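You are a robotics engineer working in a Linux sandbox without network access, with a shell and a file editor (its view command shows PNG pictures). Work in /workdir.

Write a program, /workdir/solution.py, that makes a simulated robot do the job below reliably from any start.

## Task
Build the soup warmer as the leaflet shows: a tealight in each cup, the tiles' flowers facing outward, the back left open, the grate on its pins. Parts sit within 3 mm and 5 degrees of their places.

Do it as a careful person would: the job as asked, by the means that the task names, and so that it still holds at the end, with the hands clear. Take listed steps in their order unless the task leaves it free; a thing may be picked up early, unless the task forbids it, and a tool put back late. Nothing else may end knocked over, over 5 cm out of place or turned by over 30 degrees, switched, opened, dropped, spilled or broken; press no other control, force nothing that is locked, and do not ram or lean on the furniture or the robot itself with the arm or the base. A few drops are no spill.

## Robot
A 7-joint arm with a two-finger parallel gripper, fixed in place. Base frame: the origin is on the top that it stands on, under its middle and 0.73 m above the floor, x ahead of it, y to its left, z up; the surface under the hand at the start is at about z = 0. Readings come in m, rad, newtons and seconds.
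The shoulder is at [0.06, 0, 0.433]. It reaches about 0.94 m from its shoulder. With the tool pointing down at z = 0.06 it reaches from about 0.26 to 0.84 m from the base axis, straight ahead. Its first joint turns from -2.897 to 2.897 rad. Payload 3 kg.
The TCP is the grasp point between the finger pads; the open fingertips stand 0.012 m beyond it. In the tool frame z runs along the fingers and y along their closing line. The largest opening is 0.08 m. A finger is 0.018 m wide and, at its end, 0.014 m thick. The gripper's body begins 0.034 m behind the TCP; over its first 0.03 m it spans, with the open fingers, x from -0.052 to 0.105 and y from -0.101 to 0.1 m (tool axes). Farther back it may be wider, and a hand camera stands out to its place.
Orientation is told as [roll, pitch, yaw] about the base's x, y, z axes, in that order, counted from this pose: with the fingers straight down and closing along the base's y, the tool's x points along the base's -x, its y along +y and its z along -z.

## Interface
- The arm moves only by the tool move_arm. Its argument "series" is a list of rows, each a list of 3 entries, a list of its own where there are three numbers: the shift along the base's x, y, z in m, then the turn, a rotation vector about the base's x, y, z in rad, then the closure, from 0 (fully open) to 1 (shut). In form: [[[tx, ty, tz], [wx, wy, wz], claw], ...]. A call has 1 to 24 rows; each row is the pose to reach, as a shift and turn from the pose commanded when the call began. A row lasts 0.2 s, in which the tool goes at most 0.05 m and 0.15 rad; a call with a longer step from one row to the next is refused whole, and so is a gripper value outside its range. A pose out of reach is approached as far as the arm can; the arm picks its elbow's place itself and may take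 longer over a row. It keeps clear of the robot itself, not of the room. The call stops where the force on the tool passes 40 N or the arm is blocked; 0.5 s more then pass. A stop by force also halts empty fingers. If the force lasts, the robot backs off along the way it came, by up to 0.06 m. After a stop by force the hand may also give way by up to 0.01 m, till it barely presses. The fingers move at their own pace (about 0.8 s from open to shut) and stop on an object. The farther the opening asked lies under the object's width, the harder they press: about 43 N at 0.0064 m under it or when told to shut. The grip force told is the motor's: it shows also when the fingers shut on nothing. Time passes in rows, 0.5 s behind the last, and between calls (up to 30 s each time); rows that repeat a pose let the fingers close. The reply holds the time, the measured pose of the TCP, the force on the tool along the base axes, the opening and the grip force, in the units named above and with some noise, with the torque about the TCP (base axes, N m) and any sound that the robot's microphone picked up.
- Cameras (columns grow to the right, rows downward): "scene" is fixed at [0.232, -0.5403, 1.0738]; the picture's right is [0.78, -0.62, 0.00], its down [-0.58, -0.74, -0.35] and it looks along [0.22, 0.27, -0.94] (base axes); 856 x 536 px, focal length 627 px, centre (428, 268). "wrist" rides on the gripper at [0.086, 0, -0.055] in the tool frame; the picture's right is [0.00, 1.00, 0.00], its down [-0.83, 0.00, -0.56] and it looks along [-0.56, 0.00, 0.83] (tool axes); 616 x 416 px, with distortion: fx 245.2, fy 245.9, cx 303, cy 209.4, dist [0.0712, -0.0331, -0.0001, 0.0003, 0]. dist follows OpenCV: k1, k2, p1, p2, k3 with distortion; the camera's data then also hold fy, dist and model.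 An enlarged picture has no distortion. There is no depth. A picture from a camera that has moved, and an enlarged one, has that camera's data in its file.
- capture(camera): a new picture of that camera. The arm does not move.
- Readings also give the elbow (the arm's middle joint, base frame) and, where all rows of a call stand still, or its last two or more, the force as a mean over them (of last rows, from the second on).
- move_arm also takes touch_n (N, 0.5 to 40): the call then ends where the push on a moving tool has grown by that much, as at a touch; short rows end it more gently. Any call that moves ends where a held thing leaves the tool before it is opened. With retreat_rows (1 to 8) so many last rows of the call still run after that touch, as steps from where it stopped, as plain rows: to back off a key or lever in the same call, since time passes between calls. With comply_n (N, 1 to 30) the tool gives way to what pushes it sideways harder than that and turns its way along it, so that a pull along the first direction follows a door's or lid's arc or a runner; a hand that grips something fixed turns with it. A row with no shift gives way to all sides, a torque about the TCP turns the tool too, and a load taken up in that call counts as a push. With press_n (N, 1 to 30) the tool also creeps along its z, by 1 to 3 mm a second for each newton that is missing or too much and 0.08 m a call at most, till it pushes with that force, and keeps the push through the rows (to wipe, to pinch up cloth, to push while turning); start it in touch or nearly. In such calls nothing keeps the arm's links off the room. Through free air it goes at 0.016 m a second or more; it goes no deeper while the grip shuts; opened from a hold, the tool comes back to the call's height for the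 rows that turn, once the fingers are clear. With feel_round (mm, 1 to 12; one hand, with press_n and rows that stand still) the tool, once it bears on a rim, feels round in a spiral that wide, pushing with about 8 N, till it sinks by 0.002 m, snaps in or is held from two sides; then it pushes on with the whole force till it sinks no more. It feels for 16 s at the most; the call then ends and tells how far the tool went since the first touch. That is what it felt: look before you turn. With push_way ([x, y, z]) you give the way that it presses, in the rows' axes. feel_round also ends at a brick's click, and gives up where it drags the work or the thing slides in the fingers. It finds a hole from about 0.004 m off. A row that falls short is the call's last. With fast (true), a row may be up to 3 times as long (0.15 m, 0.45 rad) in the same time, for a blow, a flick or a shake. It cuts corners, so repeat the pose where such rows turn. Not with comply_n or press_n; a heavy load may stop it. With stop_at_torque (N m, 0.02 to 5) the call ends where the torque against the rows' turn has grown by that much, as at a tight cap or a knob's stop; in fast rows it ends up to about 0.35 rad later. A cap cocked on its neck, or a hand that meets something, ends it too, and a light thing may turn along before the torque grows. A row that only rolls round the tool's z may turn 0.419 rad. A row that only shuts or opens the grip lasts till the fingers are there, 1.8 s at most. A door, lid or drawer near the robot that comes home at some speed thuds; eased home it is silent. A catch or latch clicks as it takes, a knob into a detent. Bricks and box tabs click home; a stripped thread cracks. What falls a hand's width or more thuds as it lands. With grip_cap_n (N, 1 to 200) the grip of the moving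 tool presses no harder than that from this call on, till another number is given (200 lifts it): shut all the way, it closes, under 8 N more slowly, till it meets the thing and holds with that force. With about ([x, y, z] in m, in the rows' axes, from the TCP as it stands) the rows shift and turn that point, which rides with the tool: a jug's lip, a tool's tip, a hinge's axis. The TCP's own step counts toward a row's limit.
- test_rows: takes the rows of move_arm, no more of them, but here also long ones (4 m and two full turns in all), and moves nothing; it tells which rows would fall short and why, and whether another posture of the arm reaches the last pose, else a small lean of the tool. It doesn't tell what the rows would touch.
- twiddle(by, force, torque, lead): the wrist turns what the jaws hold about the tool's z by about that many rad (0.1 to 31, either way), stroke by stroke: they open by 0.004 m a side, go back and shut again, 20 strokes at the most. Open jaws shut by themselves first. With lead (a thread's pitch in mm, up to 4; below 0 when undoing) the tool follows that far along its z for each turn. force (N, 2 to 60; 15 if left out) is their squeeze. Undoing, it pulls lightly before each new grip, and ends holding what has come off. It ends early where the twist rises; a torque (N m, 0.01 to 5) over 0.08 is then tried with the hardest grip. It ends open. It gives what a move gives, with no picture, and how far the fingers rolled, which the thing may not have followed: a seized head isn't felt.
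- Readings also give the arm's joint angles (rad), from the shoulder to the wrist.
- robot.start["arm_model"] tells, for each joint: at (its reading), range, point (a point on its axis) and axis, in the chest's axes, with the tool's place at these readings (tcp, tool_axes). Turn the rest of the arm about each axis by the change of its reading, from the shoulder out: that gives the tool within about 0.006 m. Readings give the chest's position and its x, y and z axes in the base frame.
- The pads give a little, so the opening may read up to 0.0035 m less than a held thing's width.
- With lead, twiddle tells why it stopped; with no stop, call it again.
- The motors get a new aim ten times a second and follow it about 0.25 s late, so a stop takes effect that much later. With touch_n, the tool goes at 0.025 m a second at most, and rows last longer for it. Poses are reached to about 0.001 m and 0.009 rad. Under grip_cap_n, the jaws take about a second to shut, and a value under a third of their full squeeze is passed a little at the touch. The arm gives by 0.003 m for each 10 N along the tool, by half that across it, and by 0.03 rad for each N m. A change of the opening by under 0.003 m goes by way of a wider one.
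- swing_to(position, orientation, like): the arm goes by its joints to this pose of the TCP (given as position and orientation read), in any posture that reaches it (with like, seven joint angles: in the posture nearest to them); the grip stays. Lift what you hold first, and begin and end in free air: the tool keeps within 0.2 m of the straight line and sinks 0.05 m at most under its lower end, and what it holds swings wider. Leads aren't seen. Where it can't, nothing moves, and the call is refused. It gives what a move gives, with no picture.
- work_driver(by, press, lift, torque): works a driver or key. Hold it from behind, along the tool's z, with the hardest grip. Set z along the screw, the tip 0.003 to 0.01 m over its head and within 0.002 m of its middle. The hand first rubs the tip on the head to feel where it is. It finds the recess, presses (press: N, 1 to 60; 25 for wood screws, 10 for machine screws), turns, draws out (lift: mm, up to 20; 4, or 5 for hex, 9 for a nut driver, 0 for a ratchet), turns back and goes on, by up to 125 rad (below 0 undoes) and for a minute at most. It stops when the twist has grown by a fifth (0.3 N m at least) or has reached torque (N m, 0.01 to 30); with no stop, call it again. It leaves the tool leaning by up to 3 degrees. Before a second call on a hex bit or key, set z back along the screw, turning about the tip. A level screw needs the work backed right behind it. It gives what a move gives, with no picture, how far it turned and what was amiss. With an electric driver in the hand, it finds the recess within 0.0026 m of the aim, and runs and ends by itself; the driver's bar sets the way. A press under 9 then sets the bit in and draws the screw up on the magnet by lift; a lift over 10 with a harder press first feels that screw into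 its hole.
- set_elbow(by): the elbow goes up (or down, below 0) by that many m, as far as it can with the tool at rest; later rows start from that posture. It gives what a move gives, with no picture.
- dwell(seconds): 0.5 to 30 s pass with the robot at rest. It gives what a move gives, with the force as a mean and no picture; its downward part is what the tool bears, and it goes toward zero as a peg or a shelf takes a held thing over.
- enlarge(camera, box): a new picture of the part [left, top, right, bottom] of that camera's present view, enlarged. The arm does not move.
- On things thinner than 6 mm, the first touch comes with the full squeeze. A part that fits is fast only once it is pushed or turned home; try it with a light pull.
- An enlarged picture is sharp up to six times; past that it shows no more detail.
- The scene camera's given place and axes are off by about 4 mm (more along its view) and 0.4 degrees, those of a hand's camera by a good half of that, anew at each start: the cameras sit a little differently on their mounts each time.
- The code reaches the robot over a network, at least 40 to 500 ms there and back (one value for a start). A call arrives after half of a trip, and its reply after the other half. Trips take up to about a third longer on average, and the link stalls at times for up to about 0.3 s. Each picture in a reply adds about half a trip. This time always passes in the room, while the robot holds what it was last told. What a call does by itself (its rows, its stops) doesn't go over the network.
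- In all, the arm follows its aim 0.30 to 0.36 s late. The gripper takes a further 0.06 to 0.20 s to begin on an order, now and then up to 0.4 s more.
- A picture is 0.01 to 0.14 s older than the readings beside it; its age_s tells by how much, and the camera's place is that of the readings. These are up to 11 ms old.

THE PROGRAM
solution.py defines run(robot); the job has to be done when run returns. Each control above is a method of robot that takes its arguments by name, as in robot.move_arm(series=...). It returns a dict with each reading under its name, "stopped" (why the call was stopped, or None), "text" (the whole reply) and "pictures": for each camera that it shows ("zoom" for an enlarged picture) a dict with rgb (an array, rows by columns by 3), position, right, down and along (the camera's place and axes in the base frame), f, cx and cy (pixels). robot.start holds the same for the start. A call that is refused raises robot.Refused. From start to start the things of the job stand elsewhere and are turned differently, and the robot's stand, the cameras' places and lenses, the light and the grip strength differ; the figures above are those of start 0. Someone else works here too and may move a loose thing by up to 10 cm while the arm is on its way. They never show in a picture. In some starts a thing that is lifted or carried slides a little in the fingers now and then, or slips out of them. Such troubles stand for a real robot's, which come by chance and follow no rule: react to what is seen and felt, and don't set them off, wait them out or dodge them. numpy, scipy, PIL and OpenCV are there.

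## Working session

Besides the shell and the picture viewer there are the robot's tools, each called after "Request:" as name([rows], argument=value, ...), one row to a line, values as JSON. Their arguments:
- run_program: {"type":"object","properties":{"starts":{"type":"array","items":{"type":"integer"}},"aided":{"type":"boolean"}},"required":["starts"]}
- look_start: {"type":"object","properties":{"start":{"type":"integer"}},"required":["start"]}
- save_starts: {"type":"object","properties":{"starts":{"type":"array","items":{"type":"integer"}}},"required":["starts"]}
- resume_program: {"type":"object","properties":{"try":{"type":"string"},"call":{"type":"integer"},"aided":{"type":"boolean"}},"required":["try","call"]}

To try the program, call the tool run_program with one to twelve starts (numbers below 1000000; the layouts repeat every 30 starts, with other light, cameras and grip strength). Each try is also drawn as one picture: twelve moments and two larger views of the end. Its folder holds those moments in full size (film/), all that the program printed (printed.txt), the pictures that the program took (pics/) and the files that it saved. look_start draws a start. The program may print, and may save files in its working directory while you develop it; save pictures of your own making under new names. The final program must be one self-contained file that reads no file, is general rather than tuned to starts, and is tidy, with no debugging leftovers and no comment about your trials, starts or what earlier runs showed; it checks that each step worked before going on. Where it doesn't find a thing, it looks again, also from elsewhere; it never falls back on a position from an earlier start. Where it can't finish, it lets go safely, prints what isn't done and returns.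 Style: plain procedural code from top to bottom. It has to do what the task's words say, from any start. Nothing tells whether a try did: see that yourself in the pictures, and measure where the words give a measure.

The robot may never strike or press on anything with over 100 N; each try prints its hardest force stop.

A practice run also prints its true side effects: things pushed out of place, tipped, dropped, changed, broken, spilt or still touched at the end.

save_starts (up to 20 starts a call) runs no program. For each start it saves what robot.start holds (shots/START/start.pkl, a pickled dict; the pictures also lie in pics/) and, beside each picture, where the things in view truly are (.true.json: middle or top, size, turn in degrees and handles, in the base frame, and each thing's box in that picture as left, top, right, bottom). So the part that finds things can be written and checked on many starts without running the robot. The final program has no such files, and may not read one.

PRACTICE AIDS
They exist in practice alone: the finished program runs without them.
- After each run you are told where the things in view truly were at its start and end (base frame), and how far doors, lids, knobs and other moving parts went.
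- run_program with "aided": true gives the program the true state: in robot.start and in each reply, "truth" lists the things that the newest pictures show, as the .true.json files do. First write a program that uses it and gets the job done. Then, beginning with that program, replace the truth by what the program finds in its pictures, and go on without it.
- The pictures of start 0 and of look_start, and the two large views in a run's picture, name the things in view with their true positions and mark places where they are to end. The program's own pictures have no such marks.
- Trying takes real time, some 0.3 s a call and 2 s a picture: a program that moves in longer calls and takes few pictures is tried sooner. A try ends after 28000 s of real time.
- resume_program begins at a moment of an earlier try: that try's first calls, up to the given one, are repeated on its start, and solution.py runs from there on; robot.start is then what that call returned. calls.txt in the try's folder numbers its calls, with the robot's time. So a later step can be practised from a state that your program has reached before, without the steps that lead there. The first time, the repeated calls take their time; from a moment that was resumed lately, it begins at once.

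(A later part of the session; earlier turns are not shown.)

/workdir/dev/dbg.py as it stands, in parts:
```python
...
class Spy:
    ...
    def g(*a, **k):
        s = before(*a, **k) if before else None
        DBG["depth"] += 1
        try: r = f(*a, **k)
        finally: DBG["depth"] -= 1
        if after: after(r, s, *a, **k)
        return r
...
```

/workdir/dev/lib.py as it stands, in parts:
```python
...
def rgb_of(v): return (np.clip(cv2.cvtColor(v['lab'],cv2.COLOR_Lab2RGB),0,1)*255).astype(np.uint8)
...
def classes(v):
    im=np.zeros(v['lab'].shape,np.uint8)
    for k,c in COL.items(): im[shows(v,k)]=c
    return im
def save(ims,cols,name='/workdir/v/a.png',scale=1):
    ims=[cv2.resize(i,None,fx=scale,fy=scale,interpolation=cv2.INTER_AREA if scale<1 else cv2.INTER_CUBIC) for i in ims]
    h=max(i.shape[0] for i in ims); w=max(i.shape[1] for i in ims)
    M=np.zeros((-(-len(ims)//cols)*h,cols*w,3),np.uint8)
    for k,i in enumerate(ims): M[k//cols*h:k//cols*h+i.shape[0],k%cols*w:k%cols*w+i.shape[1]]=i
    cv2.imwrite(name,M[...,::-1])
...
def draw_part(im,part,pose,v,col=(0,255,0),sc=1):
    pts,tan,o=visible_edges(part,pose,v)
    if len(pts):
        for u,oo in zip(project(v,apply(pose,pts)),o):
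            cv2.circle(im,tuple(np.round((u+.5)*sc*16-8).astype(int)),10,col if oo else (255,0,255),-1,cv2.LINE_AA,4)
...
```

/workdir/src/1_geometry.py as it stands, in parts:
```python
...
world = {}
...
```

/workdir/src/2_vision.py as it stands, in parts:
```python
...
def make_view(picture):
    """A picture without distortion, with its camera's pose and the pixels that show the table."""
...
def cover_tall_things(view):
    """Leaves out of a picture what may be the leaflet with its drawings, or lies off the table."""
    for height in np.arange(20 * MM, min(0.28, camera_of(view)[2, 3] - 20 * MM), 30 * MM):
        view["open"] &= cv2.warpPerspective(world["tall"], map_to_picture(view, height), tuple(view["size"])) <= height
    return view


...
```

```bash
cd /workdir && awk '$1>621' runs/009_start9/log.txt | grep -v "fit#.* tealight 0.[0-8]" | grep -v "fit#.* base\|settle\|TEST\|MOVE {}" | sed -e 's/the commanded pose.*//' -e 's/stopped in row/row/' -e 's/the force on the tool changed by as much as was asked/TOUCH/' -e 's/mean force/mF/' -e 's/stops so far.* N//' | awk '!/fit#/ || /hold/' | cut -c1-130 | head -130; tail -1 runs/009_start9/log.txt; awk '{print $4}' runs/009_start9/calls.txt | sort | uniq -c
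```

```text
623   MOVE {'touch_n': 4} z63.3 F [-0.4, -1.0, 1.1] T [-0.02, 0.02, 0.02] gap 0.0193  / row 9: TOUCH; 
623  lower True left 11.7 drift [ 0.1 -1. ]
626 CHOOSE post cost 0.6 part (415.2 -352.1 43.8 y45.2 t0.2) hand (415.9 -352.9 64.7 y-44.8 t10.0) -> (354.5 -21.2 68.4 y-45.0 t10
638 PICK_UP True gap 20.0
640  MOVE_BASE [0.84 -0.14 0.01 | 0.1 -0.2 89.8]
641  fit#248 post 0.90 [1.02 0.28 0.45 | 0.3 0.2 -0.1] E(0.7 -0.5 -0.5 y-0 t0) hold
644  fit#251 post 0.59 [-3.77 -0.09 0.00 | -0.3 -3.3 -0.0] E(1.1 -1.3 -11.5 y-0 t5) hold
648  MOVE_BASE [0.20 0.67 0.05 | 0.1 0.2 -89.9]
649  fit#254 post 0.55 [0.11 0.05 0.47 | 0.6 4.9 0.3] E(-0.4 1.2 -18.8 y0 t6) hold
651  MOVE_BASE [0.70 -0.31 -0.03 | 0.1 -0.1 90.0]
652  fit#257 post 0.39 [1.21 0.02 -3.60 | 0.2 5.0 -0.0] E(-0.6 0.9 -21.3 y-0 t1) hold
654  MOVE_BASE [0.29 0.72 0.10 | -0.0 0.1 -90.0]
655  fit#260 post 0.55 [0.35 -0.09 1.89 | 0.3 2.7 0.2] E(0.1 0.3 -16.6 y-0 t1) hold
657  MOVE_BASE [0.72 -0.27 -0.07 | 0.0 -0.0 90.0]
658  fit#263 post 0.61 [-1.23 0.12 4.38 | -0.5 -3.1 0.1] E(0.9 -0.4 -12.4 y0 t2) hold
660  MOVE_BASE [0.28 0.81 0.09 | -0.1 0.1 -90.0]
661  fit#266 post 0.61 [-0.11 -0.04 0.27 | -0.4 2.1 -0.0] E(-0.7 0.4 -11.8 y0 t2) hold
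663  MOVE_BASE [0.83 -0.28 -0.22 | -0.0 -0.2 89.8]
664  fit#269 post 0.65 [0.07 0.04 -0.39 | 0.1 -2.1 0.0] E(1.0 -0.9 -11.8 y0 t1) hold
666  MOVE_BASE [0.01 0.91 0.07 | -0.1 0.3 -89.8]
667  fit#272 post 0.50 [-0.69 -0.14 0.77 | -0.5 6.3 -0.3] E(-1.7 0.9 -11.3 y-0 t3) hold
669  MOVE_BASE [0.95 0.13 -0.01 | 0.1 -0.1 90.0]
670  fit#275 post 0.60 [-0.21 0.02 0.25 | -0.1 -0.0 0.1] E(0.9 -0.1 -12.2 y1 t2) hold
671 PUT_IN False gap 19.5
671 SET_DOWN
673  lower False left -0.4 drift [ 0.4 -0.3]
676 CHOOSE post cost 0.0 part (416.1 -351.9 31.7 y45.6 t0.4) hand (415.9 -351.8 52.7 y45.6 t0.4) -> (446.1 -113.3 68.3 y44.9 t0.1)
686 PICK_UP True gap 19.8
688  MOVE_BASE [2.12 -2.73 0.10 | 0.0 0.0 -96.6]
689  fit#292 post 0.67 [-1.85 0.22 0.46 | 0.2 -5.3 -0.1] E(1.4 0.9 -6.3 y-0 t1) hold
691  MOVE_BASE [-4.19 6.88 -0.05 | -0.2 -0.0 6.5]
692  fit#295 post 0.58 [-0.50 -0.06 0.25 | 0.1 -0.4 0.1] E(1.2 0.7 -6.1 y0 t5) hold
694  MOVE_BASE [-6.20 -3.52 -0.09 | 0.1 -0.0 5.3]
695  fit#298 post 0.61 [0.09 0.01 -0.02 | 0.0 -0.0 -0.0] E(0.9 0.2 -5.8 y0 t6) hold
698  fit#301 post 0.60 [-0.06 -0.02 0.05 | -0.0 -0.0 -0.1] E(1.3 1.1 -6.2 y-0 t6) hold
708  fit#304 post 0.64 [0.11 0.01 -0.01 | -0.1 0.2 -0.0] E(0.5 0.4 -6.1 y-1 t6) hold
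710   MOVE {'touch_n': 4} z71.9 F [0.5, 0.1, -0.6] T [0.0, -0.01, -0.04] gap 0.0199  / row 12: TOUCH; 
710  lower True left 5.9 drift [ 0.3 -0.2]
713  fit#307 post 0.63 [0.12 0.01 -0.09 | -0.1 0.1 0.0] E(0.5 0.4 -6.3 y0 t6) hold
717   MOVE {'touch_n': 4} z71.9 F [-0.5, 0.2, -0.3] T [0.0, 0.01, -0.02] gap 0.0199  / row 13: TOUCH; 
717  lower True left 5.8 drift [-0.4  0.6]
720  fit#310 post 0.64 [-0.04 -0.00 0.06 | -0.0 -0.1 0.0] E(0.3 0.5 -6.3 y0 t6) hold
721   MOVE {'touch_n': 4} z71.9 F [0.2, -0.5, 1.1] T [-0.01, 0.01, -0.04] gap 0.0199  / row 13: TOUCH; 
721  lower True left 5.9 drift [-0.1  0.1]
724  fit#313 post 0.64 [0.04 0.01 -0.02 | -0.0 0.0 -0.0] E(1.2 0.4 -5.6 y-0 t6) hold
731   MOVE {'touch_n': 4} z71.9 F [0.5, -0.5, 1.5] T [-0.02, 0.0, 0.0] gap 0.0199  / row 12: TOUCH; 
731  lower True left 5.9 drift [ 0.1 -0.2]
734  fit#316 post 0.64 [-0.03 0.00 0.01 | -0.0 -0.0 0.0] E(0.9 1.1 -6.4 y0 t6) hold
744  fit#319 post 0.64 [-0.01 0.00 0.01 | -0.0 -0.1 0.0] E(0.5 1.0 -5.5 y0 t6) hold
751   MOVE {'touch_n': 4} z71.9 F [-0.5, 0.1, 0.5] T [0.0, 0.02, 0.01] gap 0.0199  / row 11: TOUCH; 
751  lower True left 5.9 drift [-0.1  0.4]
752 PUT_IN False gap 19.9
752 SET_DOWN
754  lower False left -1.4 drift [ 0.2 -0.2]
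757 CHOOSE post cost 0.6 part (416.0 -352.1 32.9 y45.3 t0.1) hand (416.8 -352.8 53.9 y-44.7 t10.0) -> (354.9 -21.1 68.4 y-39.9 t10
767 PICK_UP True gap 19.8
768 PUT_IN False gap 0.0
768 FORGET post (376.0 -147.2 133.4 y43.2 t0.2)
772 CHOOSE post cost 0.0 part (355.2 -258.3 9.3 y138.5 t90.0) hand (346.2 -250.4 19.3 y-41.5 t0.0) -> (407.5 -343.6 20.0 y-44.7 t0
787 PICK_UP True gap 19.2
787 SET_DOWN
789   MOVE {'touch_n': 4} z19.8 F [0.9, 0.4, 0.7] T [0.0, 0.0, 0.03] gap 0.0192  / row 13: TOUCH; 
789  lower True left 5.6 drift [0.6 0.4]
792 CHOOSE post cost -3.5 part (415.7 -351.9 10.0 y135.3 t89.9) hand (404.7 -341.1 19.4 y-44.7 t19.9) -> (348.1 -27.7 62.9 y-129.9
804 PICK_UP True gap 19.3
808  fit#360 post 0.86 [1.07 0.37 -0.43 | 0.4 -0.2 0.3] E(-0.1 0.4 -0.7 y-0 t0) hold
818  fit#363 post 0.85 [-0.03 -0.09 0.03 | -0.1 0.1 -0.4] E(0.2 0.1 -0.4 y0 t1) hold
825   MOVE {'touch_n': 4} z72.9 F [-0.5, 0.3, -1.5] T [0.02, 0.03, 0.0] gap 0.0193  / row 7: TOUCH; 
825  lower True left 10.5 drift [-0.4 -0.6]
828  fit#366 post 0.83 [0.08 0.01 -0.04 | -0.2 -0.0 -0.1] E(0.4 0.8 -1.2 y0 t0) hold
832   MOVE {'touch_n': 4} z72.7 F [-0.4, 0.8, -0.7] T [-0.02, 0.04, 0.02] gap 0.0193  / row 8: TOUCH; 
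832  lower True left 10.3 drift [ 0.1 -0.8]
835  fit#369 post 0.83 [0.02 0.01 -0.01 | 0.0 0.0 0.1] E(0.4 0.2 -1.1 y0 t0) hold
845  fit#372 post 0.83 [0.01 0.00 -0.01 | 0.0 0.0 0.0] E(-0.2 -0.1 -1.4 y0 t0) hold
846   MOVE {'touch_n': 4} z73.6 F [-1.2, -1.1, -0.3] T [-0.04, 0.01, -0.02] gap 0.0193  / row 7: TOUCH; 
846  lower True left 11.1 drift [ 1.1 -0.3]
849  fit#375 post 0.88 [-0.02 -0.02 0.02 | -0.1 -0.0 -0.1] E(0.2 0.2 -1.3 y0 t0) hold
856   MOVE {'touch_n': 4} z72.7 F [-0.7, -0.5, -0.8] T [-0.02, 0.01, -0.01] gap 0.0193  / row 8: TOUCH; 
856  lower True left 10.3 drift [ 0.5 -0.6]
859  fit#378 post 0.85 [-0.01 0.01 -0.00 | 0.1 -0.0 0.1] E(0.0 -0.3 -1.4 y0 t0) hold
869  fit#381 post 0.83 [0.02 -0.00 -0.01 | 0.0 0.0 -0.0] E(0.4 0.3 -0.6 y-0 t1) hold
876   MOVE {'touch_n': 4} z73.1 F [-0.7, -0.5, 0.1] T [-0.05, 0.02, 0.01] gap 0.0193  / row 8: TOUCH; 
876  lower True left 10.6 drift [ 0.1 -0.4]
879  fit#384 post 0.85 [-0.02 0.00 0.01 | -0.0 -0.0 0.0] E(-0.2 0.3 -1.3 y-1 t0) hold
886   MOVE {'touch_n': 4} z72.9 F [-0.2, -0.5, -1.2] T [-0.03, -0.01, 0.01] gap 0.0193  / row 7: TOUCH; 
886  lower True left 10.5 drift [ 0.1 -0.9]
889  fit#387 post 0.85 [0.01 -0.00 -0.01 | -0.0 -0.0 -0.0] E(-0.2 -0.2 -1.4 y-1 t0) hold
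896   MOVE {'touch_n': 4} z72.8 F [-0.4, 0.0, 0.9] T [-0.02, 0.0, 0.0] gap 0.0193  / row 8: TOUCH; 
896  lower True left 10.3 drift [-0.4 -0.8]
897 PUT_IN False gap 19.3
897 SET_DOWN
900   MOVE {'touch_n': 4} z19.6 F [0.4, 0.1, 0.4] T [-0.04, 0.0, 0.04] gap 0.0193  / row 14: TOUCH; 
900  lower True left 4.4 drift [0.9 0.2]
903 CHOOSE post cost -4.3 part (416.2 -351.9 10.2 y100.4 t90.0) hand (413.4 -336.7 19.6 y-79.6 t20.0) -> (348.1 -27.7 62.9 y-129.9
912 PICK_UP True gap 19.5
916  fit#397 post 0.85 [1.78 0.27 -1.34 | -0.1 3.6 -0.2] E(0.0 0.5 -0.9 y-0 t3) hold
926  fit#400 post 0.89 [-0.02 0.03 0.01 | 0.0 -0.0 0.1] E(-0.5 0.1 -0.5 y-0 t0) hold
936  fit#403 post 0.89 [-0.02 -0.00 0.03 | 0.0 0.0 -0.0] E(-0.6 0.7 -0.9 y0 t0) hold
943   MOVE {'touch_n': 4} z75.5 F [0.1, 0.0, 0.6] T [0.03, -0.03, 0.02] gap 0.0195  / row 7: TOUCH; 
943  lower True left 11.9 drift [ 0.4 -0.3]
946  fit#406 post 0.89 [0.01 -0.00 -0.03 | 0.0 -0.0 0.0] E(-0.8 0.3 -0.7 y-0 t0) hold
953   MOVE {'touch_n': 4} z74.2 F [0.3, 0.2, 1.0] T [-0.01, -0.04, -0.03] gap 0.0195  / row 9: TOUCH; 
953  lower True left 10.5 drift [ 0.4 -0.6]
956  fit#409 post 0.89 [0.01 -0.00 0.00 | -0.0 0.0 -0.0] E(0.1 0.5 -0.5 y-0 t0) hold
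963   MOVE {'touch_n': 4} z74.1 F [0.8, -0.8, 0.5] T [-0.02, -0.04, 0.02] gap 0.0195  / row 9: TOUCH; 
963  lower True left 10.4 drift [ 0.3 -0.8]
966  fit#412 post 0.89 [-0.02 -0.00 0.02 | 0.0 -0.0 0.0] E(-0.4 0.3 -0.7 y0 t1) hold
975  MOVE_BASE [4.18 -10.95 0.04 | 0.0 0.0 -8.8]
976  fit#415 post 0.89 [-0.02 -0.00 0.03 | -0.0 0.0 -0.0] E(-0.2 0.1 -0.2 y-0 t0) hold
980  MOVE_BASE [-4.64 4.87 0.04 | 0.1 -0.1 8.1]
981  fit#418 post 0.87 [1.57 -0.01 -0.99 | 0.1 -0.8 -0.0] E(0.2 0.7 -1.0 y0 t1) hold
983  MOVE_BASE [5.40 -0.64 -0.10 | -0.0 0.1 -4.6]
984  fit#421 post 0.89 [-0.00 -0.01 -0.03 | -0.0 -0.0 -0.0] E(0.7 0.5 -0.6 y0 t0) hold
987  fit#423 post 0.81 [0.01 -0.00 -0.04 | 0.0 -0.0 -0.0] E(0.6 0.6 -0.7 y-0 t0) hold
995 PUT_IN False gap 19.5
995 SET_DOWN
998   MOVE {'touch_n': 4} z54.8 F [-0.3, 0.3, 0.6] T [0.0, 0.01, 0.0] gap 0.0195  / row 14: TOUCH; 
998  lower True left 2.3 drift [-0.1 -0.2]
1001 CHOOSE post cost 0.6 part (415.8 -351.8 35.4 y-135.0 t0.3) hand (416.5 -352.4 56.3 y-45.0 t9.8) -> (354.9 -21.1 68.4 y-45.2 t
1012 PICK_UP True gap 19.7
1015  fit#430 post 0.91 [0.51 0.28 0.36 | -0.1 0.0 -0.1] E(0.7 0.1 0.1 y-0 t0) hold
1025  fit#432 post 0.93 [-0.01 0.02 -0.04 | 0.0 0.1 0.1] E(0.4 -0.3 -0.3 y-0 t0) hold
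1032   MOVE {'touch_n': 4} z68.6 F [-1.5, -0.3, 2.4] T [-0.05, 0.02, 0.0] gap 0.0197  / row 17: TOUCH; 
1032  lower True left 1.1 drift [-0.2  0.3]
1035 PUT_IN True gap 36.0
1036 CHOOSE tile cost 0.2 part (708.5 -147.0 34.1 y-44.8 t0.0) hand (708.5 -147.0 50.1 y-44.8 t0.0) -> (491.9 -66.8 62.8 y44.8 t0.
1051 PICK_UP True gap 3.8
1054  fit#442 tile 1.00 [-0.26 0.24 0.95 | 0.0 -0.4 -0.1] E(-0.2 -0.3 1.0 y-0 t0) hold
1064  fit#444 tile 1.00 [0.11 0.04 -0.37 | -0.0 0.2 0.0] E(0.2 -0.3 -0.2 y-0 t0) hold
1074  fit#446 tile 1.00 [0.07 -0.02 0.01 | 0.0 -0.1 -0.0] E(-0.1 0.5 0.4 y-0 t0) hold
1252 END cpu 153 t 2146
    139 capture
    157 enlarge
    923 move_arm
     33 test_rows
```

```bash
cd /workdir && awk '$1>1074' runs/009_start9/log.txt | grep -v "fit#.* tealight 0.[0-8]" | grep -v "fit#.* base\|settle\|TEST\|MOVE {}" | sed -e 's/the commanded pose.*//' -e 's/stopped in row/row/' -e 's/the force on the tool changed by as much as was asked/TOUCH/' -e 's/mean force/mF/' -e 's/stops so far.* N//' | awk '!/fit#/ || /hold/' | cut -c1-120 | head -50; grep -n "hardest at 66" runs/009_start9/log.txt | head -2 | cut -c1-250; grep settle runs/009_start9/log.txt | awk '{print $3}' | sort | uniq -c; ls -la --time-style=full-iso runs/008_start*/solution.py runs/008_start*/D.pkl | cut -c30-
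```

```text
1084   MOVE {'touch_n': 4} z62.6 F [0.0, -0.5, 0.0] T [0.02, -0.06, -0.03] gap 0.0038  / row 7: TOUCH; 
1084  lower True left 2.1 drift [-0.3  0.1]
1087 PUT_IN True gap 21.6
1088 CHOOSE tile cost 0.1 part (741.0 -114.6 32.6 y-44.7 t0.0) hand (741.7 -115.4 48.5 y135.3 t10.0) -> (400.7 -67.2 62.
1100 PICK_UP True gap 3.7
1103  fit#466 tile 1.00 [-0.48 0.29 1.56 | 0.2 -0.7 -0.1] E(0.4 0.5 1.5 y-0 t0) hold
1113  fit#468 tile 1.00 [0.11 -0.05 -0.15 | -0.0 0.2 -0.1] E(0.3 0.3 1.2 y-0 t0) hold
1123   MOVE {'touch_n': 4} z62.8 F [-0.8, -0.8, 0.7] T [0.03, 0.08, 0.02] gap 0.0037  / row 6: TOUCH; 
1123  lower True left 3.4 drift [ 0.  -0.1]
1126  fit#470 tile 1.00 [0.17 -0.03 -0.10 | -0.0 0.3 -0.0] E(1.0 -0.0 1.5 y-0 t0) hold
1136  fit#472 tile 1.00 [-0.11 -0.03 0.12 | -0.1 -0.2 -0.0] E(0.9 0.2 0.8 y-0 t0) hold
1146   MOVE {'touch_n': 4} z62.2 F [-0.9, -0.4, -0.6] T [0.01, 0.05, -0.02] gap 0.0037  / row 8: TOUCH; 
1146  lower True left 2.8 drift [-0.1  0.6]
1149 PUT_IN True gap 22.0
1150 CHOOSE tile cost 0.2 part (679.9 -182.0 32.8 y-37.3 t0.1) hand (679.1 -181.4 48.7 y142.7 t10.0) -> (401.0 26.2 62.9
1154  FORGET tile (679.9 -182.0 32.8 y-37.3 t0.1)
1155 PICK_UP False gap 22.0
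1155 CHOOSE tile None t1959 [-0.52  0.73  0.22  1.91 -0.52  0.39 -2.38]
1155 SURVEY 0
1171 CHOOSE tile cost 0.2 part (675.7 -179.5 34.5 y-44.9 t0.0) hand (674.9 -178.8 50.4 y135.1 t10.0) -> (401.0 26.2 62.9
1186 PICK_UP True gap 3.5
1190  fit#502 tile 0.95 [-0.09 0.19 0.98 | -0.1 -0.1 -0.2] E(-0.1 -0.0 1.0 y-0 t0) hold
1200  fit#504 tile 1.00 [0.08 0.05 -0.24 | -0.0 0.1 0.0] E(0.5 0.5 0.5 y0 t0) hold
1210   MOVE {'touch_n': 4} z63.2 F [-0.3, -0.2, 0.5] T [0.04, 0.0, -0.05] gap 0.0035  / row 8: TOUCH; 
1210  lower True left 2.4 drift [-0.2 -0.1]
1213 PUT_IN True gap 21.5
1214 CHOOSE grate cost 0.3 part (300.7 208.5 21.0 y135.0 t0.0) hand (301.6 209.3 29.4 y45.0 t10.0) -> (447.0 -19.8 88.8 
1228 PICK_UP True gap 7.8
1231  fit#512 grate 0.87 [0.00 0.33 -0.07 | -0.0 -0.1 -0.1] E(0.3 0.8 -0.4 y-0 t0) hold
1241  fit#514 grate 0.83 [0.00 0.03 0.02 | -0.0 -0.0 0.0] E(0.0 0.8 0.6 y-0 t0) hold
1248   MOVE {'touch_n': 4} z89.2 F [0.0, 0.7, -1.8] T [-0.02, 0.01, 0.0] gap 0.0078 mF: [-0.92, -0.17, 0.74] /  / row 14
1248  lower True left 1.6 drift [-0.5  0.1]
1251 PUT_IN True gap 18.6
1252 END cpu 153 t 2146
400:647   MOVE {} z121.7 F [0.8, -0.4, 3.6] T [0.02, -0.02, -0.04] gap 0.0197 stops so far: 7, the hardest at 66 N / stopped in row 4: the force on the tool passed its limit at 66 N (the readings are from after the stop); the commanded pose is now th
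409:653  MOVE {} z121.9 F [-0.8, 0.0, 0.9] T [0.0, -0.01, 0.0] gap 0.0195 mean force: [1.48, -0.56, 0.68] / stops so far: 8, the hardest at 66 N / stopped in row 8: the force on the tool passed its limit at 40 N (the readings are from after the stop)
      7 3
      3 4
      2 5
     73 6
703 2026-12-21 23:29:19.899087435 +0000 runs/008_start12/D.pkl
556 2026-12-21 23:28:54.004781345 +0000 runs/008_start12/solution.py
163 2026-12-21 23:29:04.151086892 +0000 runs/008_start13/D.pkl
556 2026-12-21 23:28:33.046831399 +0000 runs/008_start13/solution.py
661 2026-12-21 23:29:01.419086798 +0000 runs/008_start14/D.pkl
556 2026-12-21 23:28:30.544010025 +0000 runs/008_start14/solution.py
810 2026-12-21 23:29:15.423087281 +0000 runs/008_start17/D.pkl
556 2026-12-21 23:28:52.281971008 +0000 runs/008_start17/solution.py
520 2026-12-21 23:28:59.075086717 +0000 runs/008_start21/D.pkl
556 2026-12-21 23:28:32.325991133 +0000 runs/008_start21/solution.py
312 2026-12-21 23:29:00.339086761 +0000 runs/008_start24/D.pkl
556 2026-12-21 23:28:31.187128981 +0000 runs/008_start24/solution.py
381 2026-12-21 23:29:21.479087489 +0000 runs/008_start9/D.pkl
556 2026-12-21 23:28:55.419981764 +0000 runs/008_start9/solution.py
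```

```bash
cd /workdir
cat >> dev/lib.py <<'EOF'
import copy
def load_run(name):
    global RUN,D
    RUN=glob.glob(f'/workdir/runs/{name}*')[0]; D=pickle.load(open(RUN+'/dbg.pkl','rb'))
    world.clear(); world.update(copy.deepcopy(D['world0'])); return D
def get_view(n,tall=False):
    f=glob.glob(f'{RUN}/pics/{n:03d}_*.png')[0]; meta=D['pics'][n]
    world['gap']=meta['gap']; keep=world['held']
    world['held']=meta['held'] and dict(kind=meta['held'][0],pose=meta['held'][1])
    v=make_view(dict(meta,rgb=cv2.imread(f)[...,::-1].copy())); world['held']=keep; v['n']=n
    return cover_tall_things(v) if tall else v
def get_fit(k):
    F=D['fits'][k]; world['mount']=F['mount']; world['parts']=[dict(kind=a,pose=b,slot=None) for a,b in F['others']]
    return dict(kind=F['kind'],pose=F['pose'],slot=None),[get_view(n) for n in F['views']],F
def overlay(v,part,poses):
    im=rgb_of(v).copy()
    for p,c in zip(poses,[(0,255,0),(255,0,0),(0,0,255)]): draw_part(im,part,p,v,c)
    return im
def truth_of(n,kind,near):
    ts=[t for t in D['tr'][n] or [] if kind in t['name']]
    return min(ts,key=lambda t:np.linalg.norm(t['centre']-near[:3,3])) if ts else None
EOF
grep "^3[89][0-9].*fit#" runs/009_start9/log.txt | cut -c1-100 | head -5
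cat > /tmp/t.py <<'EOF'
exec(open('/workdir/dev/lib.py').read())
load_run('009'); ims=[]
for k in (168,57,58,63,60,224,442,116,512):
    part,views,F=get_fit(k); ims.append(overlay(views[-1],part,[F['out'][0]]))
save(ims,3)
EOF
python3 /tmp/t.py
```

```text
390  fit#168 base 0.98 [0.99 0.29 -0.00 | -0.0 0.0 -0.4] E(0.9 0.1 0.1 y-0 t0) 
390  fit#169 base 0.29 [2.83 0.05 0.02 | -0.0 0.1 -1.3] E(11.4 -0.2 0.0 y-6 t0) 
391  fit#170 post 0.93 [0.10 0.30 0.06 | -0.3 0.2 -0.2] E(0.4 -0.0 -0.6 y0 t0) hold
393  fit#171 base 0.32 [0.27 -0.12 0.00 | 0.0 0.0 -0.3] E(11.5 -0.5 0.0 y-7 t0) 
393  fit#172 base 0.35 [-1.85 -1.42 0.01 | 0.1 0.0 0.5] E(9.4 1.5 0.0 y86 t0) Traceback (most recent call last):
  File "/tmp/t.py", line 4, in <module>
    part,views,F=get_fit(k); ims.append(overlay(views[-1],part,[F['out'][0]]))
                 ~~~~~~~^^^
  File "<string>", line 54, in get_fit
  File "<string>", line 47, in get_view
IndexError: list index out of range
```

View /workdir/v/a.png

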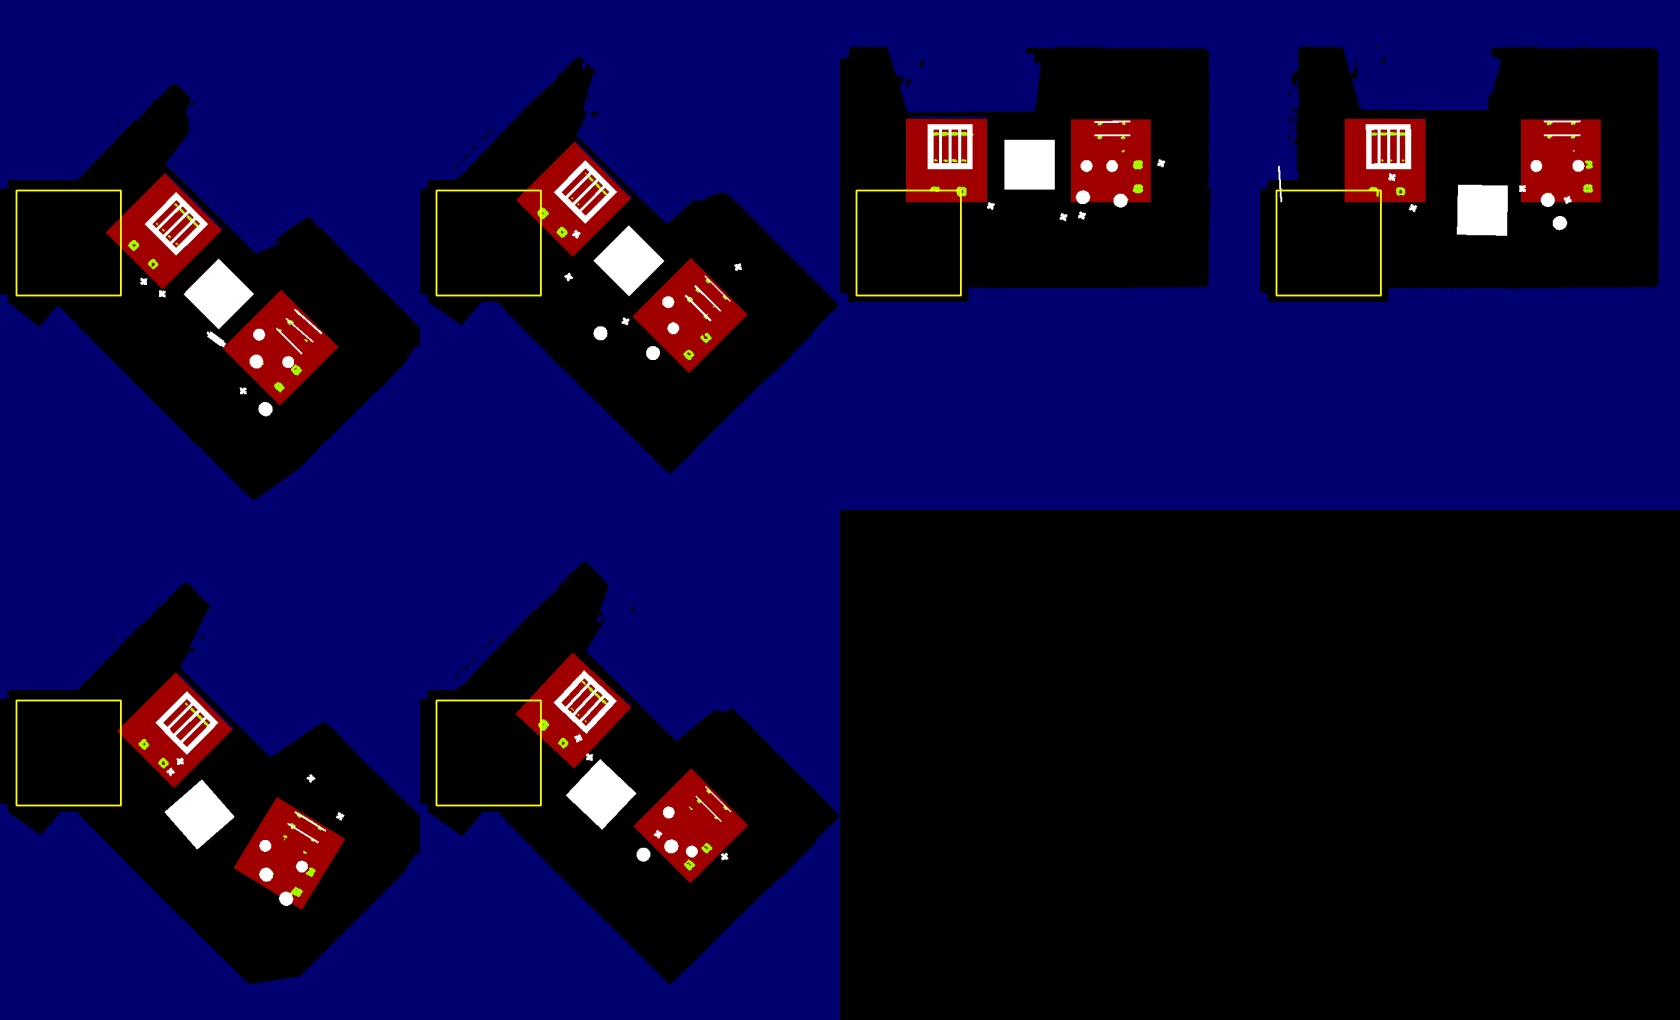

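```bash
cd /workdir && python3 - <<'EOF'
s=open('dev/lib.py').read()
s=s.replace("""f=glob.glob(f'{RUN}/pics/{n:03d}_*.png')[0]; meta""","""f=sorted([g for g in glob.glob(f'{RUN}/pics/*.png') if '/000_' not in g],key=lambda g:int(g.split('/')[-1].split('_')[0]))[sorted(D['pics']).index(n)]; meta""")
open('dev/lib.py','w').write(s)
EOF
ls runs/009_start9/pics | head -12 | tr '\n' ' '; rm v/a.png; python3 /tmp/t.py
```

```text
000_scene.json 000_scene.png 000_wrist.json 000_wrist.png 004_wrist.json 004_wrist.png 006_wrist.json 006_wrist.png 009_wrist.json 009_wrist.png 011_wrist.json 011_wrist.png 
```

View /workdir/v/a.png

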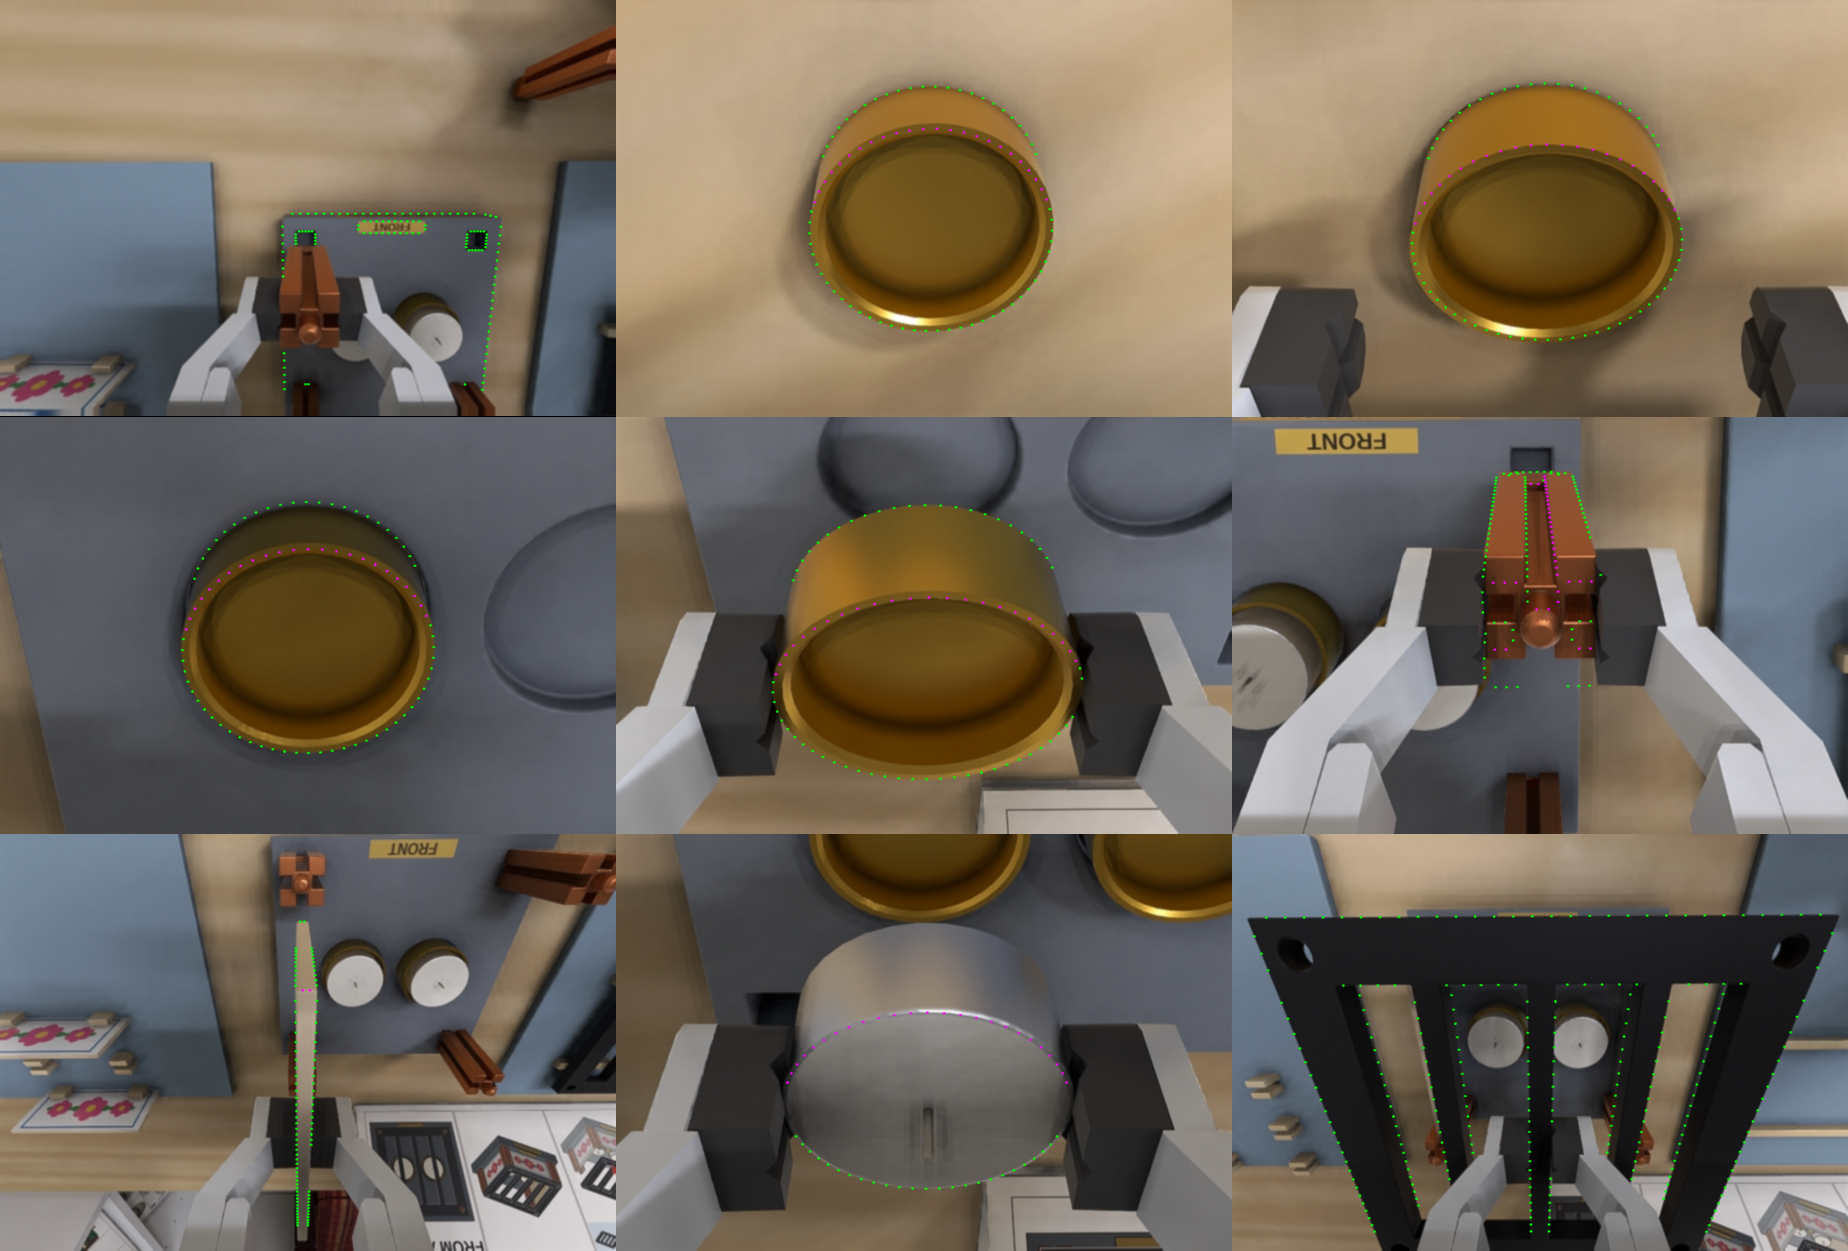

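```bash
cd /workdir && cat > /tmp/t.py <<'EOF'
exec(open('/workdir/dev/lib.py').read())
load_run('009'); ims=[]
ns=sorted(D['pics']); print(ns[:16])
for n in ns[11:13]:
    v=get_view(n,True); ims+=[rgb_of(v),classes(v)]
ims+=[cv2.imread('/workdir/v/m_tile0.png')[...,::-1][::2,::2]]
part,views,F=get_fit(444); ims.append(overlay(views[-1],part,[F['out'][0]]))
save(ims,3)
EOF
python3 /tmp/t.py
```

```text
[3, 5, 7, 9, 11, 13, 15, 18, 21, 25, 28, 32, 35, 39, 40, 44]
```

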